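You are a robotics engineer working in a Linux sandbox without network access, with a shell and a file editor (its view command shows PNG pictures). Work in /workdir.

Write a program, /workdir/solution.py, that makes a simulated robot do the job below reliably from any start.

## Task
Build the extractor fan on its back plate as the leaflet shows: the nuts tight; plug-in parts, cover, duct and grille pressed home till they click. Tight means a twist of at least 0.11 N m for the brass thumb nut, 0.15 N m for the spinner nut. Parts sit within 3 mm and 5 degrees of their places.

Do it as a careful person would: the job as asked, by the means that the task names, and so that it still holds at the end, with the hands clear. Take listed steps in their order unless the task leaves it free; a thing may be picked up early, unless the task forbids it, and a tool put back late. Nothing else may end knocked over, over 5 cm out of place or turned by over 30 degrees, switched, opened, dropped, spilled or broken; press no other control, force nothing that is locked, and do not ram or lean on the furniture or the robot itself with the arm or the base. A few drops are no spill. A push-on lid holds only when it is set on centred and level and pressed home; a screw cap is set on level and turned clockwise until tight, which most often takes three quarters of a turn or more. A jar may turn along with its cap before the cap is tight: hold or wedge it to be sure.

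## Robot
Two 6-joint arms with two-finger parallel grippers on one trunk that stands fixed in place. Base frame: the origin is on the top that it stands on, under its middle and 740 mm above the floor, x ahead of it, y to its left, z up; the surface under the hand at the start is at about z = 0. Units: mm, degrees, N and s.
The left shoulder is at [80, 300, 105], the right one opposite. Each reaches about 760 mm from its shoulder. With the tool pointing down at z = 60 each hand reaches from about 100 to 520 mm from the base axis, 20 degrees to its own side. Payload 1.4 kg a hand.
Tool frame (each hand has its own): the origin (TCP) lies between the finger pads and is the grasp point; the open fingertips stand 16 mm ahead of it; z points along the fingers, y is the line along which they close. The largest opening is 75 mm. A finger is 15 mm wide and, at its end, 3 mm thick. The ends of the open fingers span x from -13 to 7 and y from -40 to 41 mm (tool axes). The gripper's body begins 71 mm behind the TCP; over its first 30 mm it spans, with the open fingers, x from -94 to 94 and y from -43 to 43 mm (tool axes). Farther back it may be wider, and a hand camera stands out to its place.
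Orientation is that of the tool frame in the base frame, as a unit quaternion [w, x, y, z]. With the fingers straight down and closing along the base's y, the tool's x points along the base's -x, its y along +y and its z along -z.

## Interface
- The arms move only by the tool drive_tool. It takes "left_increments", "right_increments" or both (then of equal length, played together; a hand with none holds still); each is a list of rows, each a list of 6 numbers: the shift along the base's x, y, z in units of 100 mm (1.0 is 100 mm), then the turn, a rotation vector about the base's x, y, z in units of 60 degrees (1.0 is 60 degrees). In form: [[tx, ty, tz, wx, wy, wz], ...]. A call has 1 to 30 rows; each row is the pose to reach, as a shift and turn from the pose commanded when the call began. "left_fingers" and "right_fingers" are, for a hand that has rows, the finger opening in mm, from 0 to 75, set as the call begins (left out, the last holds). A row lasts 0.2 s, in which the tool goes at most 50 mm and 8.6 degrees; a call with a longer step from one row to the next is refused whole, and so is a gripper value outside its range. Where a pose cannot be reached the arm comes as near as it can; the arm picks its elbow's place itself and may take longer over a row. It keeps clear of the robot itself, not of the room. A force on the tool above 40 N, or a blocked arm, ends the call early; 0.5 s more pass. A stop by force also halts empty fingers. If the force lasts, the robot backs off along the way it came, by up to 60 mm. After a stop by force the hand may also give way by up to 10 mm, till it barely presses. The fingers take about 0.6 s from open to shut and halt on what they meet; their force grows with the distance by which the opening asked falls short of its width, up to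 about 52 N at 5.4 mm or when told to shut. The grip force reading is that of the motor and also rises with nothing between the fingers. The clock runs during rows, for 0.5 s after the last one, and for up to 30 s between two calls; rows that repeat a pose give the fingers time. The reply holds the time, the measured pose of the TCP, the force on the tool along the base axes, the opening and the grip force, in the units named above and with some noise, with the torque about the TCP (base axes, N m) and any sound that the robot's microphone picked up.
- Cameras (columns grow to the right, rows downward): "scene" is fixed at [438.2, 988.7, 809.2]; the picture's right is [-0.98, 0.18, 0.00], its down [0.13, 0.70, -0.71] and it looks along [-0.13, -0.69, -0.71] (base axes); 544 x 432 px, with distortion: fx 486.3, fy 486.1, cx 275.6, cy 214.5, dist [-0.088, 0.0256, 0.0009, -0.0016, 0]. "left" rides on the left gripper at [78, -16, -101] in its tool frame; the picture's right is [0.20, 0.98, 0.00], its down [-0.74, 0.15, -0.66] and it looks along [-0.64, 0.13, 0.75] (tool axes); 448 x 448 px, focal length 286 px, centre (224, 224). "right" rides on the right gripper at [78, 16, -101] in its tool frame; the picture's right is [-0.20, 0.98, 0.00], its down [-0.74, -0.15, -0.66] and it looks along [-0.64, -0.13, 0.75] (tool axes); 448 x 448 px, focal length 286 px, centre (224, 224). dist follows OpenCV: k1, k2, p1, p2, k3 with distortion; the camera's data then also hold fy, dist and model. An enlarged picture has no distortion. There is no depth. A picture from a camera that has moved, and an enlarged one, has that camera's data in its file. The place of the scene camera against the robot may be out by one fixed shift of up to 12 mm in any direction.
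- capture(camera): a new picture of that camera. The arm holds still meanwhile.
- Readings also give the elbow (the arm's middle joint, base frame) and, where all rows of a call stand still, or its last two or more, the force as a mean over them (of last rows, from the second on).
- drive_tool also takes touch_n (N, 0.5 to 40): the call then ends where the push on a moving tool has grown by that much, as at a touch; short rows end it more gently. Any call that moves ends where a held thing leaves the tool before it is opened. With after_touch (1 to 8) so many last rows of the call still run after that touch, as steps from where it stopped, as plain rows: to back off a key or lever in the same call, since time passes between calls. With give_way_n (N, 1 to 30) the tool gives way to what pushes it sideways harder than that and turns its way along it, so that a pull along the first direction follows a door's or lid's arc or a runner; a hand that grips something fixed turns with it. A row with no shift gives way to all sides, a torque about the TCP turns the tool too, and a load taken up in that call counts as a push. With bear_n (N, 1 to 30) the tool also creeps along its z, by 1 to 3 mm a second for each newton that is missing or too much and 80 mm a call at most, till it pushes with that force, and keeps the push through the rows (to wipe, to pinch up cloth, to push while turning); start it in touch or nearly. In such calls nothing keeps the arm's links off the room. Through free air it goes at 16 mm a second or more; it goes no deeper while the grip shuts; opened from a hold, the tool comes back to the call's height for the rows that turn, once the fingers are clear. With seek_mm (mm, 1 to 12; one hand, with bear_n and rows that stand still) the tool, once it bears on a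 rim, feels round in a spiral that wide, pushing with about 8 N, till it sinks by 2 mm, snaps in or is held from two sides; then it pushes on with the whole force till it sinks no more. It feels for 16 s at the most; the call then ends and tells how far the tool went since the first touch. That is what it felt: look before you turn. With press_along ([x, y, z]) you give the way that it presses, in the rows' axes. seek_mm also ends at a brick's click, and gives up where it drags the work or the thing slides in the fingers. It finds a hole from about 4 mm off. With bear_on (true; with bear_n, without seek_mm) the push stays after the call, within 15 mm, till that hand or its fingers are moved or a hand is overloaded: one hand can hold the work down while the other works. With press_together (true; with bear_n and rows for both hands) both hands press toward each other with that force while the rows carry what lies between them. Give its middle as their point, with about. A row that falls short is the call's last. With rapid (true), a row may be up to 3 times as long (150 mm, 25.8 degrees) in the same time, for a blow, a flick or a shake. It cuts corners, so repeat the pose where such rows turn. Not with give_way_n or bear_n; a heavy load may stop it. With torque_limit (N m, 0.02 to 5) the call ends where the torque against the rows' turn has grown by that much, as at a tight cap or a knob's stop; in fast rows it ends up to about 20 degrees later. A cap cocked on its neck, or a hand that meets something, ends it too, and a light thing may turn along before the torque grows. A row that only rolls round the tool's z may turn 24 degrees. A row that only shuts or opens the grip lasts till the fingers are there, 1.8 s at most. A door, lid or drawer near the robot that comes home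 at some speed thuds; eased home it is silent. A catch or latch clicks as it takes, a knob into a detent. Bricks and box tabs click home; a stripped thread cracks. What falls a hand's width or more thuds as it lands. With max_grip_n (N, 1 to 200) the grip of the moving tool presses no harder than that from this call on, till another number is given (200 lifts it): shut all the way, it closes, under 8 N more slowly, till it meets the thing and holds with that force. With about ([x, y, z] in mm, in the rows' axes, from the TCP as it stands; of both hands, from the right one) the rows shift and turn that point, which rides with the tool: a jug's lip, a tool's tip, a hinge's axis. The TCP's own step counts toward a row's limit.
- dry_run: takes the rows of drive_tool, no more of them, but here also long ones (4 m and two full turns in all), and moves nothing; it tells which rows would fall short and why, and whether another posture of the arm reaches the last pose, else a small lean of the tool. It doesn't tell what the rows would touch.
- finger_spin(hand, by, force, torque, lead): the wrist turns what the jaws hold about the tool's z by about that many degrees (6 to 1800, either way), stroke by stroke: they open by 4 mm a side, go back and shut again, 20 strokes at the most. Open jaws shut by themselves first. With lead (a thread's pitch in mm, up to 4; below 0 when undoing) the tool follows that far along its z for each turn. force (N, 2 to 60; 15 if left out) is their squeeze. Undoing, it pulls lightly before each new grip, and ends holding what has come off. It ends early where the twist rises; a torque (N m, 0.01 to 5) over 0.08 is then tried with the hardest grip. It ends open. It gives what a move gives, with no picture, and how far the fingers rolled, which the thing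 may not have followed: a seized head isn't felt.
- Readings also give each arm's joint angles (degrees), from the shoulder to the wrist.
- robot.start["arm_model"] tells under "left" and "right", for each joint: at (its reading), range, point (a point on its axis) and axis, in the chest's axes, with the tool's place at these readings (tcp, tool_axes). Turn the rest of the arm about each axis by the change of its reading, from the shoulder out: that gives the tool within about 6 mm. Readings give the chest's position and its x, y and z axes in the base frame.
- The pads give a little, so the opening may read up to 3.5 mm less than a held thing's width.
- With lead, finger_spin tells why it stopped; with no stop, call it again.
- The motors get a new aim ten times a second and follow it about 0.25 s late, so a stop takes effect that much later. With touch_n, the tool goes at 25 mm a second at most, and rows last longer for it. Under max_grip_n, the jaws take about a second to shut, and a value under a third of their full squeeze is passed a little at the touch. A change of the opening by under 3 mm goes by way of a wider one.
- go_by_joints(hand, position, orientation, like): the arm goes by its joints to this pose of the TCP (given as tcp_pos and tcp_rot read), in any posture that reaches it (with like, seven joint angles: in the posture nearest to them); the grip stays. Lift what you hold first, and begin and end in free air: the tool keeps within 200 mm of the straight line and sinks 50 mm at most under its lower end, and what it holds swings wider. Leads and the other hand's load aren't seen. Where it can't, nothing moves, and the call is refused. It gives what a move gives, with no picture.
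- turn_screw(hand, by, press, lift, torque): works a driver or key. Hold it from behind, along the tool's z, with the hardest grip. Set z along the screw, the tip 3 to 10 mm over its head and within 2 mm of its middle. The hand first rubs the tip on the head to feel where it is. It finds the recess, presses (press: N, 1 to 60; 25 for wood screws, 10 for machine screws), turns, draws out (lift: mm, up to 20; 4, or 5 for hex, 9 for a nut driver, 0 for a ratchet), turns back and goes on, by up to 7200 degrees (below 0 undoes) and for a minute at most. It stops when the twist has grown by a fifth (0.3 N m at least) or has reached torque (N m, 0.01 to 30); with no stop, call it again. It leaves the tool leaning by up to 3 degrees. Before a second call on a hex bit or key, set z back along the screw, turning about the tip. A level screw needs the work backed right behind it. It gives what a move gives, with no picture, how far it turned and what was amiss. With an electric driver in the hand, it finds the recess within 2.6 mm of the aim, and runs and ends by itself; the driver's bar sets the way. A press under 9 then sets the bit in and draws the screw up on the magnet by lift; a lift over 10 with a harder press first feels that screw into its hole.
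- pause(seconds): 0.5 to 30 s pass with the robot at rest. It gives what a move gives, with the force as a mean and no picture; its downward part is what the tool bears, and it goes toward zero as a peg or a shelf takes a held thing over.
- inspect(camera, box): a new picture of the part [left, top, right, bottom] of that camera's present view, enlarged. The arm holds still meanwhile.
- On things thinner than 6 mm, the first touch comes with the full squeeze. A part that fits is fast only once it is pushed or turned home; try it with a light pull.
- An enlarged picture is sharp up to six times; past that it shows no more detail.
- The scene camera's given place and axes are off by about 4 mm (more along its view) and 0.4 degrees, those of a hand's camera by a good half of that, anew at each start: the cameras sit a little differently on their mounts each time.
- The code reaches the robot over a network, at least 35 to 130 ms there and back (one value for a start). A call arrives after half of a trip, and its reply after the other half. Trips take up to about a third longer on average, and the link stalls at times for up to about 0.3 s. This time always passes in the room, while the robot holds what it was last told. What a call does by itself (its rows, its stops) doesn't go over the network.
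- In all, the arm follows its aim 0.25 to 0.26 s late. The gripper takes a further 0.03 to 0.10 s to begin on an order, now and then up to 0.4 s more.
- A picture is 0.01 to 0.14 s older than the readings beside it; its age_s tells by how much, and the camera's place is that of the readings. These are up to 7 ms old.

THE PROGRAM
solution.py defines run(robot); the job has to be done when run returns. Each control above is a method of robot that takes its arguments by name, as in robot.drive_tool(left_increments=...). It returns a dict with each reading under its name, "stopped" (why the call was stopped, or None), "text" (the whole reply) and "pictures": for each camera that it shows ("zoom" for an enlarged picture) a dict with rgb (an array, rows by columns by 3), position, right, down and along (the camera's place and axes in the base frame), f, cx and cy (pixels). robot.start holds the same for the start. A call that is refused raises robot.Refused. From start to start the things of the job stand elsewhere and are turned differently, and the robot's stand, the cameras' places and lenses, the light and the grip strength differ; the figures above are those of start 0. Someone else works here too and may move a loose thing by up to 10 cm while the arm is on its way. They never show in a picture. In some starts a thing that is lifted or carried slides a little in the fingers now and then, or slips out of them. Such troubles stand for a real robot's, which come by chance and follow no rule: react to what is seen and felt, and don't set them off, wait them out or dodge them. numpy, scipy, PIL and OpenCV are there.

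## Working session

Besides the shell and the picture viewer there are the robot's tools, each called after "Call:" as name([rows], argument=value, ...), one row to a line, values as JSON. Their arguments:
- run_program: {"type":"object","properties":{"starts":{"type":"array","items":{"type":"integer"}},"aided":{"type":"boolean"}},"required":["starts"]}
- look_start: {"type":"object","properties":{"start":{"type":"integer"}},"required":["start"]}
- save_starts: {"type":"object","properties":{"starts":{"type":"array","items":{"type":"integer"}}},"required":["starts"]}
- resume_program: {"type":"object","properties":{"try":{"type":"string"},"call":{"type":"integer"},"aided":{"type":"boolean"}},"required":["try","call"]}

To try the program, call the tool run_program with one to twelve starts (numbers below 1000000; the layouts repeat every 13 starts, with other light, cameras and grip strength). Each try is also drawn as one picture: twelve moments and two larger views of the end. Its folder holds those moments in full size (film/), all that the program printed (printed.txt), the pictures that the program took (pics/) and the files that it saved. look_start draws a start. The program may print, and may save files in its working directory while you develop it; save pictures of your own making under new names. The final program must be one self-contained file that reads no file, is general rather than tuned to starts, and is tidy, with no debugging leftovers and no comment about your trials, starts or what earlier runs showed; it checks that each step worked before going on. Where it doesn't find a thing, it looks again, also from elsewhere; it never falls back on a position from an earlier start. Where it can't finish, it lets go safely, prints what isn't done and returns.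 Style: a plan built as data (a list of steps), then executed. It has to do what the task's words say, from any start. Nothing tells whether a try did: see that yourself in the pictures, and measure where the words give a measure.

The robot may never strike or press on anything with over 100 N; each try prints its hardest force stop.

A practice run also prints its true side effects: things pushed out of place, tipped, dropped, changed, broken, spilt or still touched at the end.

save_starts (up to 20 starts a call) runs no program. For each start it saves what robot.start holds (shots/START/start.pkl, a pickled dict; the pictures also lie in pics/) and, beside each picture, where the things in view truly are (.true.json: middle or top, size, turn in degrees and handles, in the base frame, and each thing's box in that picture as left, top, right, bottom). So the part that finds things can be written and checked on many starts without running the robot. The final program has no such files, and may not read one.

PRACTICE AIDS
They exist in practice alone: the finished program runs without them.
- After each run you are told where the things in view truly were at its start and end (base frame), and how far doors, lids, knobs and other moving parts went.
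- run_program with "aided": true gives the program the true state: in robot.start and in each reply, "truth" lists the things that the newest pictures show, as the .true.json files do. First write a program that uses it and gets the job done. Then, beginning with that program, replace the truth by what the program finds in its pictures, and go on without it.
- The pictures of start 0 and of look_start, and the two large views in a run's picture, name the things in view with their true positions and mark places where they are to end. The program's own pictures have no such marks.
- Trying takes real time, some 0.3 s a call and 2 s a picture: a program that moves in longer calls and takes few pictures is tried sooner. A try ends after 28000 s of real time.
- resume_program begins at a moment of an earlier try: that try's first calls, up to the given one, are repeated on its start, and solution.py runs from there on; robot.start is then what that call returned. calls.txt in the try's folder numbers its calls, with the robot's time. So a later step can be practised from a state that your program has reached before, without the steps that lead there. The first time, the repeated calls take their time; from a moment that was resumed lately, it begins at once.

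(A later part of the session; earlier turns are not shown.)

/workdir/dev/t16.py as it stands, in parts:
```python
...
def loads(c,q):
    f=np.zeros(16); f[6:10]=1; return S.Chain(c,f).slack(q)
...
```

```bash
cd /workdir && for s in 11 5; do echo "== $s"; grep -v "    look" runs/035_start$s/log.txt | cut -c1-170 | awk '/STEP 7/{p=1} p' | grep -v "stroke" | head -36; done
```

```text
== 11
  187 STEP 7 damp sensor
  187   pick left damp sensor [123.   6.] tilt 0 skew 0
  195    loose damp sensor m 0.69 99 moved [-3.6  5.6  3.8  0.1  0.1 13.4] d001
  200     trim 1 pulses, off [ 0.6 -0.5  2.4  0.   0.  -0.1]
  206    held w 16.8 m 0.87 off [ 1.2 -1.4 -2.8  0.3 -0.4 -0.4] d002
  212    WATCH m 0.60 best 0.89 moved [ 1.8 -0.8 -3.8  0.  -2.5 -0.1] d003
  212    sight m 0.89 948 jump [-2.3  1.2 -0.7] held 0.60 rel [-1.8 -0.3 22.5] lean [-0.1  2.9] yaw -0.4 d004
  215    sight m 0.90 856 jump [-0.2  0.1 -0.3] held 0.64 rel [-0.6  0.9 17. ] lean [0.5 0.4] yaw 0.2 d005
  230     trim 14 pulses, off [-0.4 -1.6 10.3 -0.5 -0.7 -0.1]
  230    sight m 0.90 861 jump [ 0.  -0.8 -0.2] held 0.64 rel [-0.7  0.4 16.8] lean [0.6 0.5] yaw 0.1 d006
  245     trim 14 pulses, off [-0.2 -0.9 10.4 -0.6 -0.4 -0.1]
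  250    push to 0 4 N -> rel [-0.8  0.1 15.9] F [3.4, -1.1, 17.0] clicks 0 w 16.8
  252    push to 0 8 N -> rel [-0.7 -0.2 15.6] F [3.6, -0.7, 21.8] clicks 0 w 16.8
  255    push to 0 12 N -> rel [-0.6  0.2 15. ] F [2.6, -0.3, 23.9] clicks 0 w 16.8
  258    sight m 0.90 880 jump [-0.6 -0.2  0.3] held 0.66 rel [-0.9 -0.1 16.9] lean [0.5 0.4] yaw 0.0 d007
  273     trim 14 pulses, off [ 0.8 -1.1 10.3 -0.7 -1.1 -0.1]
  273    sight m 0.89 883 jump [ 0.4 -0.1  0. ] held 0.65 rel [-1.1  0.3 16.7] lean [0.6 1.1] yaw -0.1 d008
  288     trim 14 pulses, off [ 0.1 -1.  10.  -0.5 -0.7 -0.1]
  292    push to 0 4 N -> rel [-0.1 -0.5 15.7] F [3.7, -1.0, 17.4] clicks 0 w 16.8
  295    push to 0 8 N -> rel [-0.5 -0.2 15.4] F [3.9, -1.3, 22.0] clicks 0 w 16.8
  297    push to 0 12 N -> rel [-0.2 -0.6 15. ] F [1.6, -0.4, 24.2] clicks 0 w 16.8
  301    sight m 0.89 883 jump [0.4 0.8 0. ] held 0.68 rel [-1.2  0.1 16.8] lean [0.4 0.5] yaw -0.1 d009
  316     trim 14 pulses, off [ 0.  -0.9 10.3 -0.5 -0.5  0.1]
  316    sight m 0.89 887 jump [ 0.3  0.2 -0.1] held 0.65 rel [-0.9 -0.5 16.7] lean [0.5 0.5] yaw 0.1 d010
  331     trim 14 pulses, off [-0.4 -1.5 10.7 -0.6 -0.8  0. ]
  335    push to 0 4 N -> rel [-1.1 -0.4 15.6] F [4.1, -1.8, 17.0] clicks 0 w 16.8
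  338    push to 0 8 N -> rel [-1.1 -0.5 15.3] F [1.5, -1.3, 20.4] clicks 0 w 16.8
  340    push to 0 12 N -> rel [-1.2 -0.7 15. ] F [1.5, -0.7, 24.3] clicks 0 w 16.8
  344    sight m 0.90 884 jump [-0.6 -0.5  0.1] held 0.66 rel [-0.9 -0.7 16.8] lean [0.5 0.4] yaw 0.1 d011
  359     trim 14 pulses, off [ 0.6 -0.3 10.1 -0.4 -0.7  0. ]
  359    sight m 0.90 881 jump [ 0.2  0.1 -0.2] held 0.66 rel [-1.1 -0.5 16.6] lean [0.5 0.6] yaw -0.0 d012
  374     trim 14 pulses, off [ 0.2 -0.7 10.4 -0.4 -0.6 -0.1]
  378    push to 0 4 N -> rel [-0.4 -0.6 15.6] F [4.2, -1.7, 17.2] clicks 0 w 16.8
  381    push to 0 8 N -> rel [-0.5 -0.5 15.3] F [0.9, -0.2, 20.9] clicks 0 w 16.8
  383    push to 0 12 N -> rel [-1.2 -0.7 15.2] F [-0.2, -1.0, 23.4] clicks 0 w 16.8
  387    sight m 0.89 883 jump [-0.2  0.6  0.3] held 0.67 rel [-1.1 -0.3 16.8] lean [0.6 0.7] yaw -0.0 d013
== 5
  188 STEP 7 damp sensor
  198   pick right damp sensor [ 482. -293.] tilt 0 skew 0
  203    loose damp sensor m 0.68 62 moved [ 0.9  3.  -7.9  0.   0.1  3. ] d001
  208     trim 1 pulses, off [ 0.8 -0.1  2.2  0.1 -0.1 -0.2]
  214    held w 19.3 m 0.89 off [ 0.4 -2.7 -3.2  0.3  1.   0.9] d002
  214   put_down right damp sensor
  223     trim 0 pulses, off [0.2 0.1 5.9 0.3 0.  0.1]
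  230    put at [239.  58.]
  236   pick left damp sensor [239.  58.] tilt 0 skew 0
  240    loose damp sensor m 0.86 72 moved [-7.8 -4.   7.5  0.2  0.   0. ] d003
  240     notice pic 24 + damp sensor(516,217|0.31) -
  249     trim 6 pulses, off [ 0.  -0.1  1.1 -0.3  0.2  0.3]
  255    held w 16.9 m 0.88 off [ 0.3 -2.5  1.5  0.  -1.2 -0.6] d004
  259    sight m 0.90 884 jump [-0.8  0.6 -0.5] held 0.86 rel [-0.5  2.8 15.4] lean [-0.4 -0.1] yaw -0.4 d005
  261    sight m 0.90 879 jump [ 0.  -0.3 -0.5] held 0.85 rel [-1.1  0.3 13.5] lean [0.2 0. ] yaw -0.0 d006
  276     trim 14 pulses, off [ 0.5 -1.2  7.1 -0.2 -0.1  0. ]
  276    sight m 0.90 888 jump [-0.6 -0.3  0. ] held 0.84 rel [-0.9 -1.1 13.4] lean [0.2 0.2] yaw 0.0 d007
  291     trim 14 pulses, off [ 0.3 -1.2  6.8 -0.2 -0.8  0. ]
  295    push to 0 4 N -> rel [ 0.5 -1.9 11.7] F [2.7, -2.4, 14.0] clicks 0 w 16.9
  297    push to 0 8 N -> rel [-0.4 -1.  11.4] F [2.1, -2.2, 18.3] clicks 0 w 16.9
  300    push to 0 12 N -> rel [ 0.7 -1.8 10.7] F [-1.2, 0.7, 19.4] clicks 0 w 16.9
  303    sight m 0.90 888 jump [-0.3  0.   0.2] held 0.86 rel [ 0.2  0.2 13.5] lean [0.2 0.3] yaw 0.1 d008
  318     trim 14 pulses, off [ 1.  -0.6  7.  -0.5 -0.5  0. ]
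  318    sight m 0.90 873 jump [ 0.6 -0.2  0. ] held 0.79 rel [-0.6  0.5 13.3] lean [0.4 0.5] yaw 0.0 d009
  332     trim 14 pulses, off [ 0.9  0.   7.  -0.3 -0.6  0. ]
  336    push to 0 4 N -> rel [ 0.4 -0.5 11.7] F [4.1, -2.9, 15.2] clicks 0 w 16.9
  339    push to 0 8 N -> rel [ 0.4 -0.5 11.2] F [2.2, -2.0, 17.6] clicks 0 w 16.9
  341    push to 0 12 N -> rel [ 0.9 -0.5 10.7] F [1.4, -1.0, 20.8] clicks 0 w 16.9
  344    sight m 0.90 876 jump [-0.4  1.   0. ] held 0.89 rel [-0.4  0.2 13.5] lean [0.6 0.1] yaw 0.2 d010
  359     trim 14 pulses, off [-0.5 -0.5  7.  -0.1 -0.1 -0.2]
  359    sight m 0.90 890 jump [-0.1 -0.3  0. ] held 0.85 rel [ 0.  -0.4 13.3] lean [0.1 0.1] yaw -0.0 d011
  375     trim 14 pulses, off [ 0.  -0.9  6.8 -0.6 -0.9 -0.1]
  379    push to 0 4 N -> rel [ 0.3 -1.6 11.5] F [3.4, -2.8, 15.9] clicks 0 w 16.9
  382    push to 0 8 N -> rel [-0.2 -1.1 11.1] F [-2.3, 1.9, 14.8] clicks 0 w 16.9
  384    push to 0 12 N -> rel [ 0.2 -1.4 10.6] F [-0.1, 0.1, 19.1] clicks 0 w 16.9
  387    sight m 0.90 886 jump [-0.5 -0.5  0.1] held 0.80 rel [ 0.   0.1 13.4] lean [0.3 0.2] yaw -0.1 d012
```

```bash
cd /workdir && cat src/d_vision.py && cat dev/d.py
```

```text
# ---------------------------------------------------------------------------------------------- vision

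# Hues as the logs of red and of blue over green, less those of the table.
HUES = {"table": (0.0, 0.0), "grey": (0.31, 0.13), "red": (1.2, 0.12), "yellow": (0.5, -0.85), "wood": (0.64, -0.3),
        "blue": (-0.15, 0.58)}


class View:
    """A picture without distortion, and the pose of its camera as the robot reads it."""

    def __init__(self, picture):
        self.rgb = np.ascontiguousarray(picture["rgb"])
        self.size = np.array(self.rgb.shape[1::-1])
        self.f, self.centre = picture["f"], np.array([picture["cx"], picture["cy"]]) - 0.5
        axes = np.array([picture["right"], picture["down"], picture["along"]], float).T
        self.read = pose(picture["position"], Rotation.from_matrix(axes).as_matrix())
        self.smooth = cv2.GaussianBlur(self.rgb.astype(np.float32), (0, 0), 0.7)

    def project(self, points):
        """Pixels of points in the camera's frame."""
        return points[..., :2] / np.maximum(points[..., 2:], 1.0) * self.f + self.centre

    def rays(self, pixels):
        flat = (np.asarray(pixels, float) - self.centre) / self.f
        return unit(np.concatenate([flat, np.ones_like(flat[..., :1])], -1))

    def holds(self, pixels, margin=0):
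        return ((pixels >= margin) & (pixels <= self.size - 1 - margin)).all(-1)

    def sample(self, pixels, image=None):
        at = pixels.astype(np.float32).reshape(len(pixels), -1, 2)
        image = self.smooth if image is None else image
        values = cv2.remap(image, at[..., 0], at[..., 1], cv2.INTER_LINEAR, borderMode=cv2.BORDER_REPLICATE)
        return values.reshape(pixels.shape[:-1] + image.shape[2:])

    @cached_property
    def hues(self):
        """A mask for each hue, and one for black; the green table shows the colour cast and the light."""
        tones = tone(self.smooth)
        chroma = tones[..., ::2] - tones[..., 1:2]
        green = (chroma[..., 0] < -0.18) & (chroma[..., 1] < 0.05) & (chroma[..., 1] > -0.5) & (tones[..., 1] > 3.7)
        table = np.median(chroma[green], 0) if green.mean() > 0.02 else tone(TABLE)[::2] - tone(TABLE)[1]
        nearest = np.argmin([norm(chroma - table - hue) for hue in HUES.values()], 0)
        bare = (nearest == 0).astype(np.float32) + 1e-4
        light = cv2.blur(tones[..., 1] * bare, (91, 91)) / cv2.blur(bare, (91, 91))
        black = (tones[..., 1] < light - 0.5) & (nearest < 2)
        return {"black": black} | {name: (nearest == k) & ~black for k, name in enumerate(HUES)}

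    def spot(self, camera, pixels, z):
        """Where the rays through some pixels meet the level z."""
        rays = self.rays(pixels) @ camera[:3, :3].T
        return camera[:3, 3] + rays * ((z - camera[2, 3]) / np.minimum(rays[..., 2], -0.01))[..., None]


def patches(mask, least):
    """The pixels of each connected patch of a mask that has at least so many."""
    count, labels, stats, _ = cv2.connectedComponentsWithStats(mask.astype(np.uint8))
    return [np.argwhere(labels == k)[:, ::-1] for k in range(1, count) if stats[k, cv2.CC_STAT_AREA] >= least]


def vivid(difference):
    """Weighs a difference of tones so that hue counts for more than brightness, which shadows change."""
    return difference - 0.6 * difference.mean(-1, keepdims=True)


@dataclass
class Edges:
    """Edge points that a view should show: their places, directions across them, and contrasts."""
    view: View
    points: np.ndarray
    across: np.ndarray
    contrast: np.ndarray
    weight: np.ndarray
    source: np.ndarray

    def pixels(self, camera):
        to_camera = inverse(camera)
        at = self.view.project(carry(to_camera, self.points))
        return at, unit(self.view.project(carry(to_camera, self.points + 0.1 * self.across)) - at)


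def edge_points(body, eye):
    """Points on the outline and the creases of a body seen from eye, and the ways across them."""
    own_eye = carry(inverse(body.T), eye)
    parts = [(k, s.outline(own_eye)) for k, s in enumerate(body.model.solids) if s.traced]
    owner = np.concatenate([np.full(len(e), k) for k, e in parts])
    point, along, one, other = np.concatenate([e for _, e in parts]).transpose(1, 0, 2)
    bevel = np.array([s.bevel for s in body.model.solids])[owner, None]
    sight = unit(point - own_eye)
    faces = ((one * sight).sum(1) < 0).astype(int) + ((other * sight).sum(1) < 0)
    across = unit(np.cross(along, sight))
    across *= np.where((across * (one + other)).sum(1) < 0, -1, 1)[:, None]
    core = point - bevel * (one + other) / (1 + (one * other).sum(1))[:, None]
    point = core + bevel * np.where((faces == 2)[:, None], unit(one + other), across)
    faces[abs((along * sight).sum(1)) > 0.97] = 0
    return carry(body.T, point), across @ body.T[:3, :3].T, faces, owner, bevel[:, 0]


def expected_edges(view, camera, targets, others):
    """The edges of the target bodies that are in plain sight from the camera's pose."""
    eye, rows, first = camera[:3, 3], [], 0
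    for body in targets:
        point, across, faces, owner, bevel = edge_points(body, eye)
        rows.append((point, across, faces, owner + first, bevel))
        first += len(body.model.solids)
    point, across, faces, owner, bevel = map(np.concatenate, zip(*rows))
    local = carry(inverse(camera), point)
    source = np.flatnonzero((faces > 0) & (local[:, 2] > 20) & view.holds(view.project(local), 4))
    point, across, faces, owner, bevel = (a[source] for a in (point, across, faces, owner, bevel))
    distance = norm(point - eye)
    aside = np.maximum(1.5 * distance / view.f, 0.3) + 0.45 * bevel
    rays = unit(np.concatenate([point + s * aside[:, None] * across for s in (-1, 1)]) - eye)
    depth, tones, which = (a.reshape(2, len(point), *a.shape[1:]) for a in cast(targets + others, eye, rays))
    contrast = np.nan_to_num(vivid(tones[1] - tones[0]))
    slack = 4 * aside + 1
    plain = ((which[0] == owner) & (depth > distance - slack).all(0) & (norm(contrast) > 0.12)
             & ((faces == 1) | (which[1] == owner)))
    weight = np.minimum(norm(contrast) / 0.4, 1) * np.where(faces == 2, 1 / (1.5 + 2 * bevel), 1)
    return Edges(view, point[plain], across[plain], unit(contrast[plain]), weight[plain], source[plain])


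def edge_strength(change, contrast):
    """How much a change of tone looks like the contrast that is expected."""
    along = (change * contrast).sum(-1)
    return np.maximum(along, 0) * (along / np.maximum(norm(change), 1e-6)) ** 2


def trace(edges, camera, span):
    """Looks across each edge point, span pixels each way. Gives the pixels found and their clearness."""
    at, normal = edges.pixels(camera)
    steps = np.arange(-int(span) - 3, int(span) + 4)
    line = at[:, None] + steps[:, None] * normal[:, None]
    sideways = normal[:, None, ::-1] * (1.2, -1.2)
    colours = sum(edges.view.sample(line + k * sideways) for k in (-1, 0, 1)) / 3
    tones = tone(colours)
    strength = edge_strength(vivid(tones[:, 2:] - tones[:, :-2]), edges.contrast[:, None])
    peak = (strength[:, 1:-1] >= strength[:, :-2]) & (strength[:, 1:-1] >= strength[:, 2:])
    merit = peak * np.sqrt(strength[:, 1:-1]) * np.exp(-0.7 * (steps[2:-2] / span) ** 2)
    best, row = merit[:, 1:-1].argmax(1) + 2, np.arange(len(at))
    slope = colours[:, 2:] - colours[:, :-2]
    rise = np.maximum((slope * unit(slope[row, best])[:, None]).sum(-1), 0) ** 2
    around = np.arange(-2, 3)
    rise = rise[row[:, None], best[:, None] + around]
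    offset = steps[1:-1][best] + rise @ around / np.maximum(rise.sum(1), 1e-12)
    clear = np.clip((strength[row, best] - 0.02) / 0.06, 0, 1) * (merit[row, best - 1] > 0)
    return at + offset[:, None] * normal, normal, clear


def best_shift(edges, camera, span):
    """The shift of the picture, up to span pixels, at which the edges match best, and how well."""
    at, normal = edges.pixels(camera)
    pick = np.linspace(0, len(at) - 1, min(len(at), 160)).astype(int)
    step = max(1.0, span / 16)
    grid = np.arange(-span, span + 0.1, step)
    shifts = np.stack(np.meshgrid(grid, grid), -1).reshape(-1, 2)
    tones = tone(cv2.GaussianBlur(edges.view.smooth, (0, 0), 0.5 * step))
    spots, reach = at[pick, None] + shifts, (step + 0.5) * normal[pick, None]
    change = vivid(edges.view.sample(spots + reach, tones) - edges.view.sample(spots - reach, tones))
    strength = np.minimum(edge_strength(change, edges.contrast[pick, None]), 0.2) / 0.2
    merit = edges.weight[pick] @ strength / edges.weight[pick].sum() * (1 - 0.1 * (norm(shifts) / span) ** 2)
    return shifts[merit.argmax()], merit.max()


@dataclass
class Fit:
    move: np.ndarray
    match: float
    count: int
    spread: np.ndarray


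def fit(views, camera, targets, others, frame, prior, spans):
    """Finds the move of the target bodies that lays their edges on those in the views.

    The move is sought as a twist of `frame` whose parts have the standard deviations `prior`; spans are the
    widths of the search (mm), round by round.
    """
    state, prior = np.zeros(6), np.asarray(prior, float)
    result = Fit(np.eye(4), 0.0, 0, prior)
    for span in spans:
        move = frame @ twist(state) @ inverse(frame)
        found = []
        for view in views:
            edges = expected_edges(view, camera, [b.moved(move) for b in targets], others)
            if len(edges.points):
                scale = view.f / np.median(norm(edges.points - camera[:3, 3]))
                reach = np.clip(span * scale, 2.5, 40)
                own = carry(inverse(move @ frame), edges.points)
                found.append((view, own, *trace(edges, camera, reach), edges.weight, reach, max(0.5, 0.12 * scale)))
        count = sum(len(f[1]) for f in found)
        if count < 12:
            return result
        weight, clear = (np.concatenate([f[k] for f in found]) for k in (5, 4))
        reach, noise = (np.concatenate([np.full(len(f[1]), f[k]) for f in found]) for k in (6, 7))

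        def misses(s):
            T = inverse(camera) @ frame @ twist(s)
            return np.concatenate([((view.project(carry(T, own)) - seen) * normal).sum(1)
                                   for view, own, seen, normal, *_ in found])

        for shrink in (1.0, 0.6, 0.35, 0.25):
            miss = misses(state)
            J = np.stack([(misses(state + 0.01 * d) - miss) / 0.01 for d in np.eye(6)], 1)
            width = np.maximum(reach * shrink, 1.5 * noise)
            trust = weight * clear / (1 + (miss / width) ** 2) ** 2 / (4 * noise ** 2)
            H = J.T @ (J * trust[:, None]) + np.diag(prior ** -2)
            state = state - np.linalg.solve(H, J.T @ (trust * miss) + state / prior ** 2)
        match = weight @ (clear * (abs(misses(state)) < 2.5 * noise)) / weight.sum()
        result = Fit(frame @ twist(state) @ inverse(frame), match, count, np.sqrt(np.diag(np.linalg.inv(H))))
    return result
"""python dev/d.py RUN n1 n2 ... [-w]: draws dumps (close view only unless -w) to /tmp/d.png"""
from xlib import *
import glob,re
def files(run): return sorted([f for f in glob.glob(run+'/pics/*.png') if not os.path.basename(f).startswith('000_')],key=lambda f:int(os.path.basename(f).split('_')[0]))
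def model(k): return {'plate':PLATE,'leaflet':LEAFLET}.get(k) or MODELS[k]
def load(run,n):
    d=pickle.load(open(f'{run}/d/{int(n):03d}.pkl','rb')); F=files(run); d['views']=[pic(F[k-1]) for k in d['pics']]
    d['bodies']=[Body(model(k),T) for k,T in d['targets']]; d['hand']=Body(hand_model(round(d['opening'])),d['tool'],True); return d
def gamma(v,g=.6):
    v.rgb=(255*(v.rgb/255.)**g).astype(np.uint8); return v
if __name__=='__main__':
    a=sys.argv[1:]; wide='-w' in a; raw='-r' in a; a=[x for x in a if x[0]!='-']; ims=[]; run=None
    for n in a:
        if not n.isdigit(): run='/workdir/runs/'+n; continue
        d=load(run,n)
        for v in d['views'] if wide else d['views'][-1:]:
            im=lib.overlay(S,gamma(v),d['cam'],[] if raw else d['bodies'],[d['hand']],1); im=cv2.resize(im,(448,448)); cv2.putText(im,n,(5,20),0,.7,(255,255,0),2); ims.append(im)
    lib.sheet(ims,'/tmp/d.png',min(len(ims),4 if len(ims)>6 else 3))
```

```bash
cd /workdir && cat src/j_survey.py
```

```text
# ---------------------------------------------------------------------------------------------- finding things

LEAFLET_FACE = np.array([(x, -96.5 + 151.5 * s, 265 * s) for x in range(-205, 206, 10) for s in np.linspace(0.01, 0.99, 30)])
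LIKELY, SURE = 0.3, 0.5


@dataclass(eq=False)
class Look:
    """A wide picture of the table, with the posture of the robot as it was taken."""
    arm: Arm
    q: np.ndarray
    opening: float
    balls: np.ndarray
    view: View = None

    @property
    def camera(self):
        return self.arm.chain.camera(self.q)

    @property
    def hand(self):
        return Body(hand_model(round(self.opening)), self.arm.chain.tool(self.q), unsure=True)

    def hidden(self, bodies, rays):
        """For rays from the camera, whether the robot or one of the bodies is in the way."""
        eye = self.camera[:3, 3]
        to_balls = self.balls[:, :3] - eye
        along = rays @ to_balls.T
        return ((cast([self.hand] + bodies, eye, rays)[2] >= 0)
                | ((along > 0) & (norm(to_balls) ** 2 - along ** 2 < (self.balls[:, 3] + 8) ** 2)).any(1))

    def sees(self, point, bodies):
        """Whether a point is in plain sight."""
        local = carry(inverse(self.camera), point)
        return norm(local[:2]) < 0.72 * local[2] and not self.hidden(bodies, unit(point - self.camera[:3, 3])[None])[0]

    def shows(self, bodies):
        """How well each cell of the table is shown."""
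        shown = clearness(self.camera)
        near = np.flatnonzero(shown)
        shown[near] *= np.where(self.hidden(bodies, unit(CELLS[near] - self.camera[:3, 3])), 0.1, 1)
        return shown

    def unexplained(self, bodies):
        """A mask of the pixels that show neither the robot nor one of the bodies."""
        grid = np.mgrid[1.5:WIDE_SIZE:4, 1.5:WIDE_SIZE:4].T
        hidden = self.hidden(bodies, self.view.rays(grid.reshape(-1, 2)) @ self.camera[:3, :3].T).reshape(grid.shape[:2])
        return cv2.dilate(np.kron(hidden, np.ones((4, 4))), np.ones((7, 7))) == 0

    def evidence(self, hues, unexplained):
        """A picture that is 1 where one of some hues shows, -1 where the bare table shows, and 0 elsewhere."""
        masks = self.view.hues
        return (sum(masks[hue] for hue in hues) - masks["table"].astype(int)).astype(np.float32) * unexplained

    def bare(self, body, unexplained):
        """The share of a body in whose place the picture shows the bare table."""
        local = carry(inverse(self.camera) @ body.T, body.model.cloud)
        pixels = self.view.project(local)
        pixels = pixels[self.view.holds(pixels) & (local[:, 2] > 20)].round().astype(int)
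        size = 2 * int(5 * self.view.f / norm(local.mean(0))) + 3
        table = cv2.erode(self.view.hues["table"].astype(np.uint8), np.ones((size, size))) & unexplained
        return table[pixels[:, 1], pixels[:, 0]].sum() / len(local)

    def overlap(self, body, evidence, reach):
        """Slides a body's shape over the evidence by up to reach pixels. Gives the best agreement, and the body there."""
        view, camera = self.view, self.camera
        local = carry(inverse(camera) @ body.T, body.model.corners)
        pixels = view.project(local).clip(-40, WIDE_SIZE + 40)
        step = max(1.0, np.ptp(pixels, axis=0).max() / 40)
        pad, size = int(reach / step), (np.ptp(pixels, axis=0) / step).astype(int) + 10
        grid = pixels.min(0) + step * (np.mgrid[-pad:size[0] + pad, -pad:size[1] + pad].T - 4)
        own = grid[pad:pad + size[1], pad:pad + size[0]]
        inside = cast([body], camera[:3, 3], view.rays(own.reshape(-1, 2)) @ camera[:3, :3].T)[2].reshape(size[::-1]) >= 0
        if local[:, 2].min() < 20 or not inside.any():
            return 0.0, body
        near, far = (cv2.dilate(inside.astype(np.float32), np.ones((n, n))) for n in (3, 7))
        shape = inside / inside.sum() - (far - near) / max((far - near).sum(), 1)
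        scores = cv2.matchTemplate((view.sample(grid, evidence) * view.holds(grid)).astype(np.float32),
                                   shape.astype(np.float32), cv2.TM_CCORR)
        _, score, _, best = cv2.minMaxLoc(scores)
        at = view.project(carry(inverse(camera), body.middle)) + step * (np.array(best) - pad)
        return score / 2, body.moved(pose(view.spot(camera, at, body.middle[2]) - body.middle))

    def trial(self, kind, rest, seed, evidence, reach, others):
        """The part that best explains the evidence around a pixel, lying in some way."""
        at = self.view.spot(self.camera, seed, carry(rest, kind.model.middle)[2])
        period = kind.period if rest[2, 2] > 0.5 else 360
        yaws = np.linspace(0, period, max(6, int(period * kind.model.reach / 700)) if period else 1, endpoint=False)
        bodies = [Body(kind.model, standing(*at[:2], yaw) @ rest) for yaw in yaws]
        score, body = max((self.overlap(body, evidence, reach) for body in bodies), key=lambda option: option[0])
        if score < 0.3:
            return None
        body = self.overlap(body, evidence, 6)[1]
        result = fit([self.view], self.camera, [body], [self.hand] + others, pose(body.middle), [6, 6, 1, 0.2, 0.2, 12], [5, 3, 2, 1])
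        T = result.move @ body.T @ inverse(rest)
        score = self.overlap(body.moved(result.move), evidence, 0)[0]
        nearness = min(1, 1.1 - norm(at - self.camera[:3, 3]) / 2500)
        return Part(kind, standing(*T[:2, 3], yaw_of(T)) @ rest, score * result.match * nearness)

    def parts(self, kinds, others, unexplained):
        """Parts of some kinds that may be in this picture besides the other bodies."""
        camera = self.camera
        for kind in kinds:
            evidence = self.evidence(kind.hues, unexplained)
            for patch in patches(cv2.morphologyEx((evidence > 0).astype(np.uint8), cv2.MORPH_OPEN, np.ones((2, 2))), 25):
                spots = self.view.spot(camera, patch, kind.model.middle[2])
                near = (norm(spots - camera[:3, 3]) < 620) & (abs(spots - CELLS.mean(0)) < np.ptp(CELLS, axis=0) / 2 + 40).all(1)
                if near.sum() < 25:
                    continue
                width = self.view.f * kind.bulk / np.median(carry(inverse(camera), spots[near])[:, 2])
                if not 0.3 < near.sum() / width ** 2 < (5 if kind.bulk < 40 else 20):
                    continue
                reach = max(width / 2, 10)
                tiles = np.unique((patch[near] - patch[near].min(0)) // int(3.5 * reach), axis=0, return_inverse=True)[1].ravel()
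                for tile in np.flatnonzero(np.bincount(tiles) > 0.25 * width ** 2):
                    part = self.trial(kind, np.eye(4), patch[near][tiles == tile].mean(0), evidence, reach, others)
                    if part:
                        yield part

    def leaflets(self):
        """Poses of the leaflet that the straight borders of the bare table suggest."""
        view, camera = self.view, self.camera
        table = cv2.morphologyEx(view.hues["table"].astype(np.uint8), cv2.MORPH_OPEN, np.ones((5, 5)))
        for contour in cv2.findContours(table, cv2.RETR_LIST, cv2.CHAIN_APPROX_NONE)[0]:
            corners = cv2.approxPolyDP(contour, 2.5, True)[:, 0]
            for ends in zip(corners, np.roll(corners, -1, 0)):
                a, b = sorted(view.spot(camera, np.array(ends), 0), key=lambda p: -np.arctan2(*(p - camera[:3, 3])[1::-1]))
                if norm(ends[0] - ends[1]) > 35 and 50 < norm(b - a) < 470 and view.holds(np.mean(ends, 0), 5):
                    for corner, x in ((a, -210), (b, 210)):
                        yield standing(*corner[:2], np.degrees(np.arctan2(*(b - a)[1::-1]))) @ standing(-x, 96.5)

    def printed(self, others, leaflets):
        """For each pose of the leaflet, how much of its face shows print rather than a plain surface or the table."""
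        blue = tone(self.view.smooth[..., 2])
        busy = cv2.blur(abs(blue - cv2.blur(blue, (7, 7))), (15, 15)) > 0.03
        evidence = np.where(self.view.hues["table"], -2, np.where(busy, 1, -0.5)) * self.unexplained(others)
        local = np.array([carry(inverse(self.camera) @ T, LEAFLET_FACE) for T in leaflets])
        pixels = self.view.project(local)
        return (self.view.sample(pixels, evidence.astype(np.float32)) * self.view.holds(pixels) * (local[..., 2] > 20)).mean(1)


def gaze(chain, target, yaw, pitch, lean, distance):
    """Joint angles at which the camera sees a target from a distance, in the part of its picture above the fingers."""
    out = target - chain.base
    R = turn(Z * np.degrees(np.arctan2(out[1], out[0]))) @ turn(-Y * pitch) @ turn(X * lean) @ turn(Z * yaw) @ DOWN
    return chain.solve(pose(target - R @ carry(chain.mount, distance * unit(np.array([0, -0.45, 1.0]))), R), 4.0)


@lru_cache(None)
def lookouts(name):
    """Postures from which an arm can look over the table, and how well each one shows each cell."""
    chain, postures, shown = Chain(name, FLAW_MEAN), [], []
    for azimuth, r, z, tilt, yaw in product(range(-75, 91, 15), (200, 270, 350, 430), (160, 240), (0, 15, 30, 45), (-100, -50, 0, 50, 100)):
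        azimuth *= -chain.side
        q = chain.solve(pose(chain.base + r * heading(azimuth) + z * Z, turn(Z * azimuth) @ turn(-Y * tilt) @ turn(Z * yaw) @ DOWN), 5.0)
        if q is not None:
            postures.append(q)
            shown.append(clearness(chain.camera(q)))
    return np.array(postures), np.array(shown)


def clearness(camera):
    """How well a hand's camera shows each cell of the table: near, from above, and clear of the fingers."""
    local = carry(inverse(camera), CELLS)
    u, v = (local[:, :2] / np.maximum(local[:, 2:], 1)).T
    steep = (camera[2, 3] - CELLS[:, 2]) / norm(local)
    return ((abs(u) < 0.7) & (v > -0.7) & (v < 0.75 * abs(u) - 0.1) & (v < 0.35)) * np.clip(
        np.minimum((640 - norm(local)) / 340, (steep - 0.35) / 0.3), 0, 1)


class Surveyor(Bench):
    """Finds the things on the table, and the flaws of the arms."""

    def __init__(self, robot):
        super().__init__(robot)
        self.looks = []

    def outlook(self, arm, q, opening):
        other = self.other(arm)
        return Look(arm, q, opening, np.vstack([arm_balls(other.chain, other.q), arm_balls(arm.chain, q)[10:]]))

    def look(self, arm):
        look = replace(self.outlook(arm, arm.q, arm.opening), view=arm.picture())
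        self.looks.append(look)
        self.unseen *= 1 - 0.85 * look.shows(self.scenery())
        return look

    def interest(self):
        """How much each cell is worth a look: where a part may be, and most where one has been seen badly."""
        reach = np.min([norm(CELLS - arm.chain.base) for arm in self.arms], 0)
        chance = np.clip((780 - reach) / 100, 0, 1)
        if self.plate is not None:
            chance *= 0.1 + around(self.plate[:3, 3], 300)
        taken = self.scenery(but=[part for part in self.loose if part.merit < SURE])
        chance *= np.min([body.model.distance(carry(inverse(body.T), CELLS - 6 * Z)) for body in taken], 0) > 8
        return self.unseen * (chance + sum(150 * (1 - part.merit) ** 4 * around(part.T[:3, 3], 25) for part in self.loose))

    def look_around(self, interest, arms):
        """Looks from the free posture that shows most of the cells of interest and has not been used lately."""
        options = []
        for arm in arms:
            postures, shown = lookouts(arm.name)
            ease = 1 / (1 + abs(postures - arm.q).max(1) / 300)
            for look in self.looks:
                ease *= (look.arm is not arm) | (abs(postures - look.q).max(1) > 20)
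            space = self.space(arm)
            for k in islice((k for k in np.argsort(-ease * (shown @ interest)) if space.free(postures[k], 30, 100)), 25):
                options.append((ease[k] * self.outlook(arm, postures[k], 10).shows(self.scenery()) @ interest, arm, postures[k]))
        for _, arm, q in sorted(options, key=lambda option: -option[0]):
            if self.way(arm, q):
                self.travel(arm, q, None if arm.held else 10)
                return self.look(arm)
        raise Trouble("there is no place to look from")

    def lacking(self, kind):
        """How many parts of a kind are neither fitted, nor held, nor seen well."""
        sure = [part for part in self.loose if part.merit >= SURE] + self.fitted + [arm.held for arm in self.arms if arm.held]
        return kind.count - sum(part.kind is kind for part in sure)

    def notice(self, look):
        """Brings the list of loose parts up to date with a look."""
        others = self.fixtures() + self.assembly(True) + [arm.held.body(arm.tool, True) for arm in self.arms if arm.held]
        unexplained, eye = look.unexplained(others), look.camera[:3, 3]
        for part in self.loose:
            bare = look.bare(part.body(), unexplained)
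            if part.merit >= SURE > part.merit * (1 - bare) ** 2:
                self.unseen = np.maximum(self.unseen, 3 * around(part.T[:3, 3], 70))
            part.merit *= (1 - bare) ** 2
        kinds = [kind for kind in KINDS.values() if sum(part.kind is kind for part in self.fitted) < kind.count]
        old, self.loose = self.loose, []
        for part in sorted(old + list(look.parts(kinds, others, unexplained)), key=lambda part: -part.merit):
            body, better = part.body(), [other.body() for other in self.loose]
            if part.merit < LIKELY or distance_to(better, carry(body.T, body.model.cloud)) < 0:
                continue
            if part in old or part.merit > 0.7 or cast(better, eye, unit(body.middle - eye)[None])[2][0] < 0:
                self.loose.append(part)

    def measure_loose(self, arm, part, span):
        """Fits a loose part to a close picture. Gives its pose and the fit."""
        body, camera = part.body(), arm.camera
        view = self.close_view(arm, carry(part.T, np.vstack([body.model.corners + span * d for d in (X, -X, Y, -Y)])))
        others = [self.hand(arm)] + self.scenery(but=[part], unsure=True)
        edges = expected_edges(view, camera, [body], others)
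        if len(edges.points) < 12:
            return part.T, Fit(np.eye(4), 0, 0, np.ones(6))
        scale = view.f / norm(body.middle - camera[:3, 3])
        shift, _ = best_shift(edges, camera, span * scale)
        at = view.project(carry(inverse(camera), body.middle)) + shift
        body = body.moved(pose(view.spot(camera, at, body.middle[2]) - body.middle))
        result = fit([view], camera, [body], others, pose(body.middle), [5, 5, 3, 0.3, 0.3, 6], [3, 2, 1.2, 0.8])
        return result.move @ body.T, result

    def look_closer(self, look):
        """Takes enlarged pictures of the doubtful parts that the newest look shows."""
        for part in self.loose:
            if part.merit < SURE and self.lacking(part.kind) > 0 and look.sees(part.body().middle, self.scenery(but=[part])):
                T, found = self.measure_loose(look.arm, part, 12)
                if found.match > 0.62:
                    part.T, part.merit = standing(*T[:2, 3], yaw_of(T)), found.match
                else:
                    part.merit *= 0.8

    def search(self, wanted, tries):
        """Looks around, so many times at the most, for as long as something is wanted."""
        for _ in range(tries):
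            if not wanted():
                break
            look = self.look_around(self.interest(), self.arms)
            self.notice(look)
            self.look_closer(look)

    def find(self, kind):
        """The loose parts of a kind, the one that was seen best first."""
        def found():
            return sorted((part for part in self.loose if part.kind is kind and part.merit >= SURE), key=lambda part: -part.merit)

        self.search(lambda: not found(), 30)
        if not found():
            raise Trouble(f"no {kind.name} is to be seen")
        return found()

    def find_leaflet(self):
        """Puts the leaflet where all looks so far agree with it best, if they show enough of it."""
        self.leaflet = None
        leaflets = [T for look in self.looks for T in look.leaflets() if 450 < T[0, 3] < 950]
        if leaflets:
            merits = sum(look.printed(self.scenery(unsure=True), leaflets) for look in self.looks)
            if merits.max() > 1.0:
                self.leaflet = leaflets[merits.argmax()]

    def sight_plate(self, look):
        """Adds a picture to those that gauge its arm, if it shows the plate."""
        found = acquire_plate(look.view, look.camera, look.arm.chain.mount, look.opening, self.gauge.plate)
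        if found:
            self.gauge.sightings.append(Sighting(look.arm, look.q, found[0], found[1].spread, found[1].match))
            self.gauge.solve()
            self.plate = self.gauge.plate

    def calibrate(self, arm, wanted):
        """Looks at the plate from postures that differ as much as they can."""
        space, target = self.space(arm), carry(self.plate, (25, 0, DECK))
        options = [gaze(arm.chain, target, *how) for how in product((0, -35, 35, -70, 70, -100, 100), (0, 15, 30, 45), (0, -20, 20), (220, 280, 340))]
        options = [q for q in options if space.free(q, 30, 60) and unit(arm.chain.camera(q)[:3, 3] - target)[2] > 0.55]
        for _ in range(wanted + 5):
            taken = [s.q for s in self.gauge.sightings if s.arm is arm]
            if len(taken) >= wanted or not options:
                break
            novelty = [min(norm((q - old) * (1, 1, 1, 1, 1.5, 0.5)) for old in taken or [arm.q]) for q in options]
            q = options.pop(np.argmax(novelty))
            if self.way(arm, q):
                self.travel(arm, q)
                self.sight_plate(self.look(arm))

    def survey(self):
        """Finds the plate, the leaflet and the parts, keeping out of the room that has not been seen yet."""
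        for arm in self.arms:
            arm.anchor()
            arm.follow([self.space(arm).raised(arm.q, 140, 300), PARKED], fingers=10)
        for _ in range(25):
            if self.plate is None:
                self.sight_plate(self.look_around(self.interest() * (0.2 + around(400 * X, 200)), self.arms))
        if self.plate is None:
            raise Trouble("the back plate is not to be seen")
        for arm in self.arms:
            self.park(self.other(arm))
            self.calibrate(arm, 3)
        for _ in range(8):
            self.find_leaflet()
            if self.leaflet is not None:
                break
            self.look_around(self.interest() * (CELLS[:, 0] > 450), self.arms)
        self.unknown = [LOW_AIR]
        for arm, views in ((self.right, 5), (self.left, 6)):
            self.park(self.other(arm))
            self.calibrate(arm, views)
        self.find_leaflet()
        for look in self.looks:
            self.notice(look)
        self.unseen = np.prod([1 - 0.85 * look.shows(self.scenery()) for look in self.looks], 0)
        self.looks = deque(self.looks, 12)
        self.search(lambda: any(self.lacking(kind) > 0 for kind in KINDS.values()), 20)
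        self.unknown = []
```

```bash
cd /workdir && python dev/d.py 035_start5 1 2 3 4 5 6 && cp /tmp/d.png /tmp/d5.png
```

```text
(no output)
```

View /tmp/d5.png

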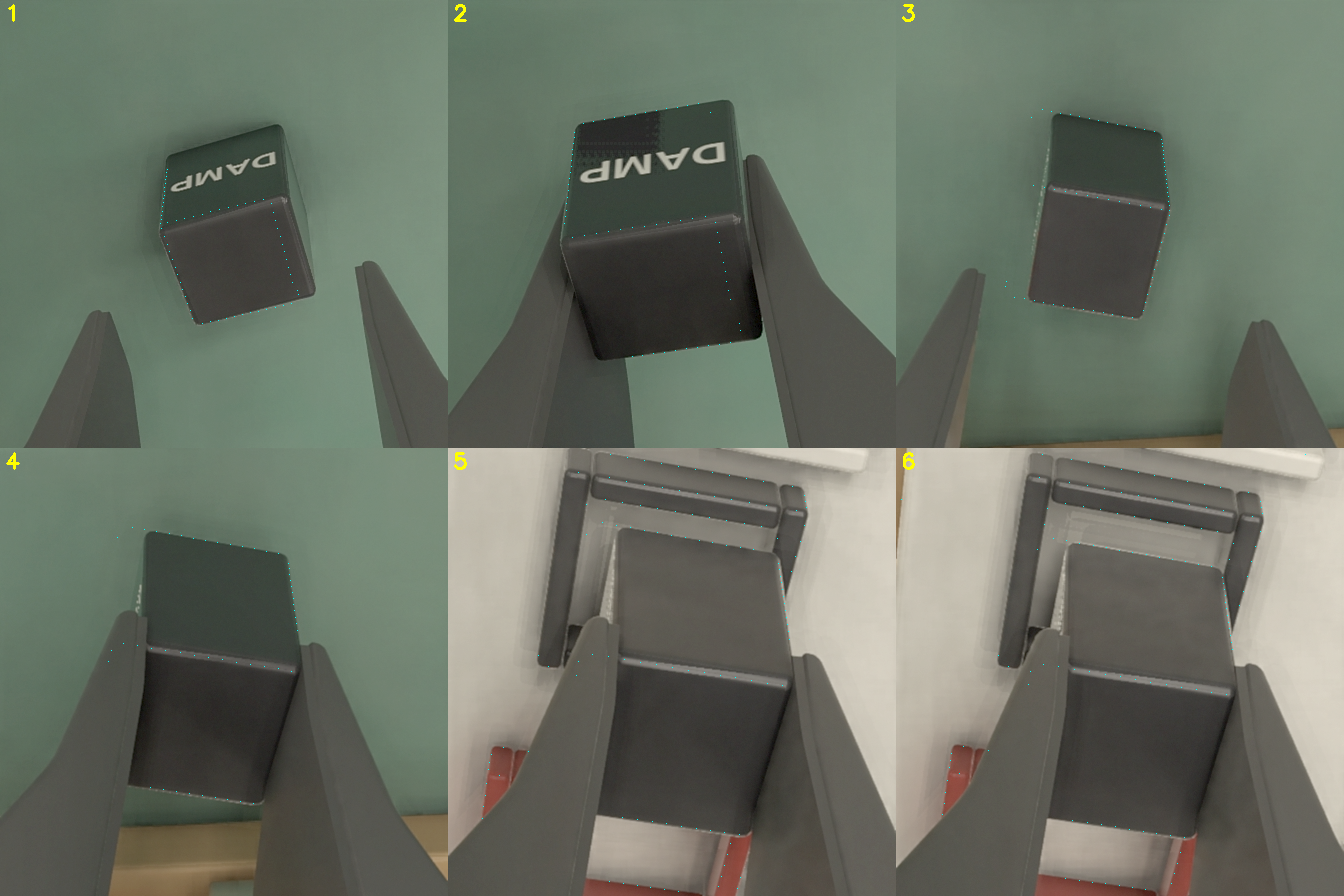

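```bash
cd /workdir && python dev/d.py 035_start10 19 20 22 24 035_start1 23 24 035_start6 21 38 && cp /tmp/d.png /tmp/d5.png
```

```text
(no output)
```

View /tmp/d5.png

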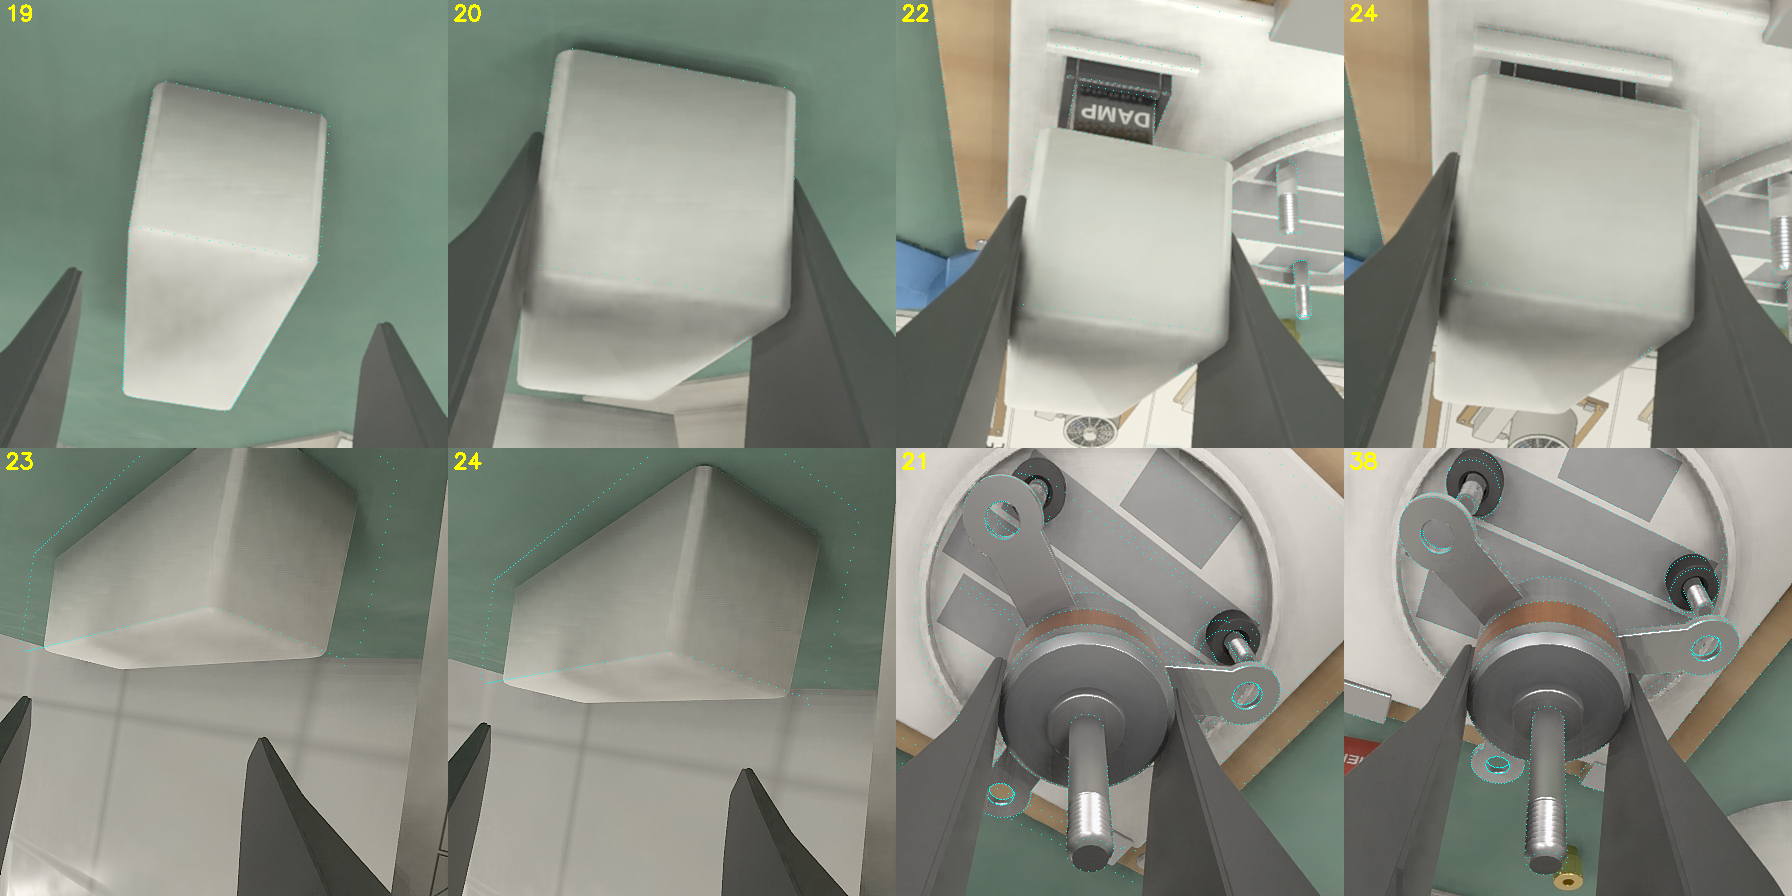

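```bash
cd /workdir && cat dev/xlib.py | head -60; ls runs/035_start10; awk '$0 ~ /34[0-9]\.|35[0-3]\./' runs/035_start10/calls.txt | cut -c1-220 | head -20; tail -4 runs/035_start10/lags.txt | python -c "
import sys,json,numpy as np
for l in sys.stdin:
    d=json.loads(l); print(d[0],d[1],np.round(d[2],1),np.round(d[3],2),d[4],np.round(d[5],2))"
```

```text
"""Helpers for experiments: from xlib import *"""
import sys,os,pickle,time,json; sys.path.insert(0,'/workdir/dev')
from mock import S,NAMES,lib
globals().update({k:v for k,v in vars(S).items() if not k.startswith('__')})
def truth_parts(b,layout):
    for t in json.load(open(f'/workdir/shots/{layout}/pics/000_scene.true.json'))['things']:
        T=standing(*t['centre'][:2],t['yaw'])
        if 'leaflet' in t['name']: b.leaflet=T
        else: b.loose.append(Part(KINDS[NAMES[t['name']]],T@pose((0,-11*(t['name']=='fan motor'),0)),0.8))
class P(pickle.Pickler):
    def persistent_id(s,o):
        if o is s.robot: return 'robot'
        if isinstance(o,Kind): return o.name
    def reducer_override(s,o):
        if isinstance(o,View): return (_view,(o.rgb,o.f,o.centre,o.read))
        return NotImplemented
def _view(rgb,f,c,read): return View(dict(rgb=rgb,f=f,cx=c[0]+.5,cy=c[1]+.5,position=read[:3,3],right=read[:3,0],down=read[:3,1],along=read[:3,2]))
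class U(pickle.Unpickler):
    def persistent_load(s,i): return s.robot if i=='robot' else KINDS[i]
def save(b,name,looks=True):
    for a in b.arms: a.reply={k:v for k,v in a.reply.items() if k!='pictures'}
    keep=b.looks
    if not looks: b.looks=[replace(l,view=None) for l in keep]
    with open(name+'.state','wb') as f: p=P(f); p.robot=b.robot; p.dump(b)
    b.looks=keep
def restore(robot,path):
    u=U(open(path,'rb')); u.robot=robot; b=u.load()
    r=robot.pause(seconds=0.5)
    for a in b.arms:
        q=a.q; a.note(r)
        if abs(q-a.q).max()>.25: print('restore: q differs',a.name,a.q-q)
    return b
def offline(path):
    u=U(open(path,'rb')); u.robot=None; return u.load()
def show(views,cam,targets,others,name):
    lib.sheet([lib.overlay(S,v,cam,targets,others,2) for v in views],name,2)
def extra(a): return [l for l in a.reply['text'].split('\n') if l and not l.startswith(('left','right','clock','chest'))]
def tru(a,name): return [(t['centre'],t['yaw'],t['tilt']) for t in a.reply.get('truth',[]) if name in t['name']]
def pic(path):
    from PIL import Image
    p=json.load(open(path.replace('.png','.json'))); p['rgb']=np.array(Image.open(path).convert('RGB')); return View(p)
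def layout_of(robot):
    mine={(t['name'],tuple(t['centre'])) for t in robot.start['truth']}
    return max(range(13),key=lambda l:len(mine&{(t['name'],tuple(t['centre'])) for t in json.load(open(f'/workdir/shots/{l}/pics/000_scene.true.json'))['things']}))
S_src.py
calls.txt
crash.state
d
film
film.png
lags.txt
log.txt
pics
printed.txt
pulses.txt
s07.state
s08.state
s09.state
solution.py
survey.state
168 340.3 s drive_tool
169 340.3 s inspect
170 347.5 s drive_tool
171 348.8 s drive_tool
172 348.9 s capture
173 349.0 s inspect
174 351.4 s drive_tool
175 351.5 s capture
176 351.6 s inspect
left cover [ 81.2  57.2  40.6  73.1 116.6  58.4] [-0.56  0.86  5.24 -4.71 -0.22 -1.18] [1.0, 1.0, -1.0, 1.0, 1.0, 1.0] [-0.   -0.37 -0.21 -0.28  0.53 -0.  ]
left cover [ 31.8   4.4 113.8  35.3  85.1 -13.7] [ 0.49  0.38  3.3  -4.72  1.83  0.04] [1.0, -1.0, 1.0, -1.0, 1.0, 1.0] [-0.   -0.28 -0.27 -0.77 -0.06  0.  ]
left cover [ 31.7   6.8 116.7  29.5  84.3 -14.1] [ 0.4   1.29  2.32 -5.45  1.26 -0.31] [-1.0, 1.0, 1.0, -1.0, -1.0, -1.0] [-0.   -0.29 -0.27 -0.78 -0.08  0.  ]
left cover [ 31.6   6.8 117.   28.3  84.1 -14.1] [ 0.42  0.75  1.15 -4.66  1.06 -0.21] [-1.0, -1.0, -1.0, 1.0, -1.0, 1.0] [-0.   -0.29 -0.27 -0.8  -0.08  0.  ]
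```

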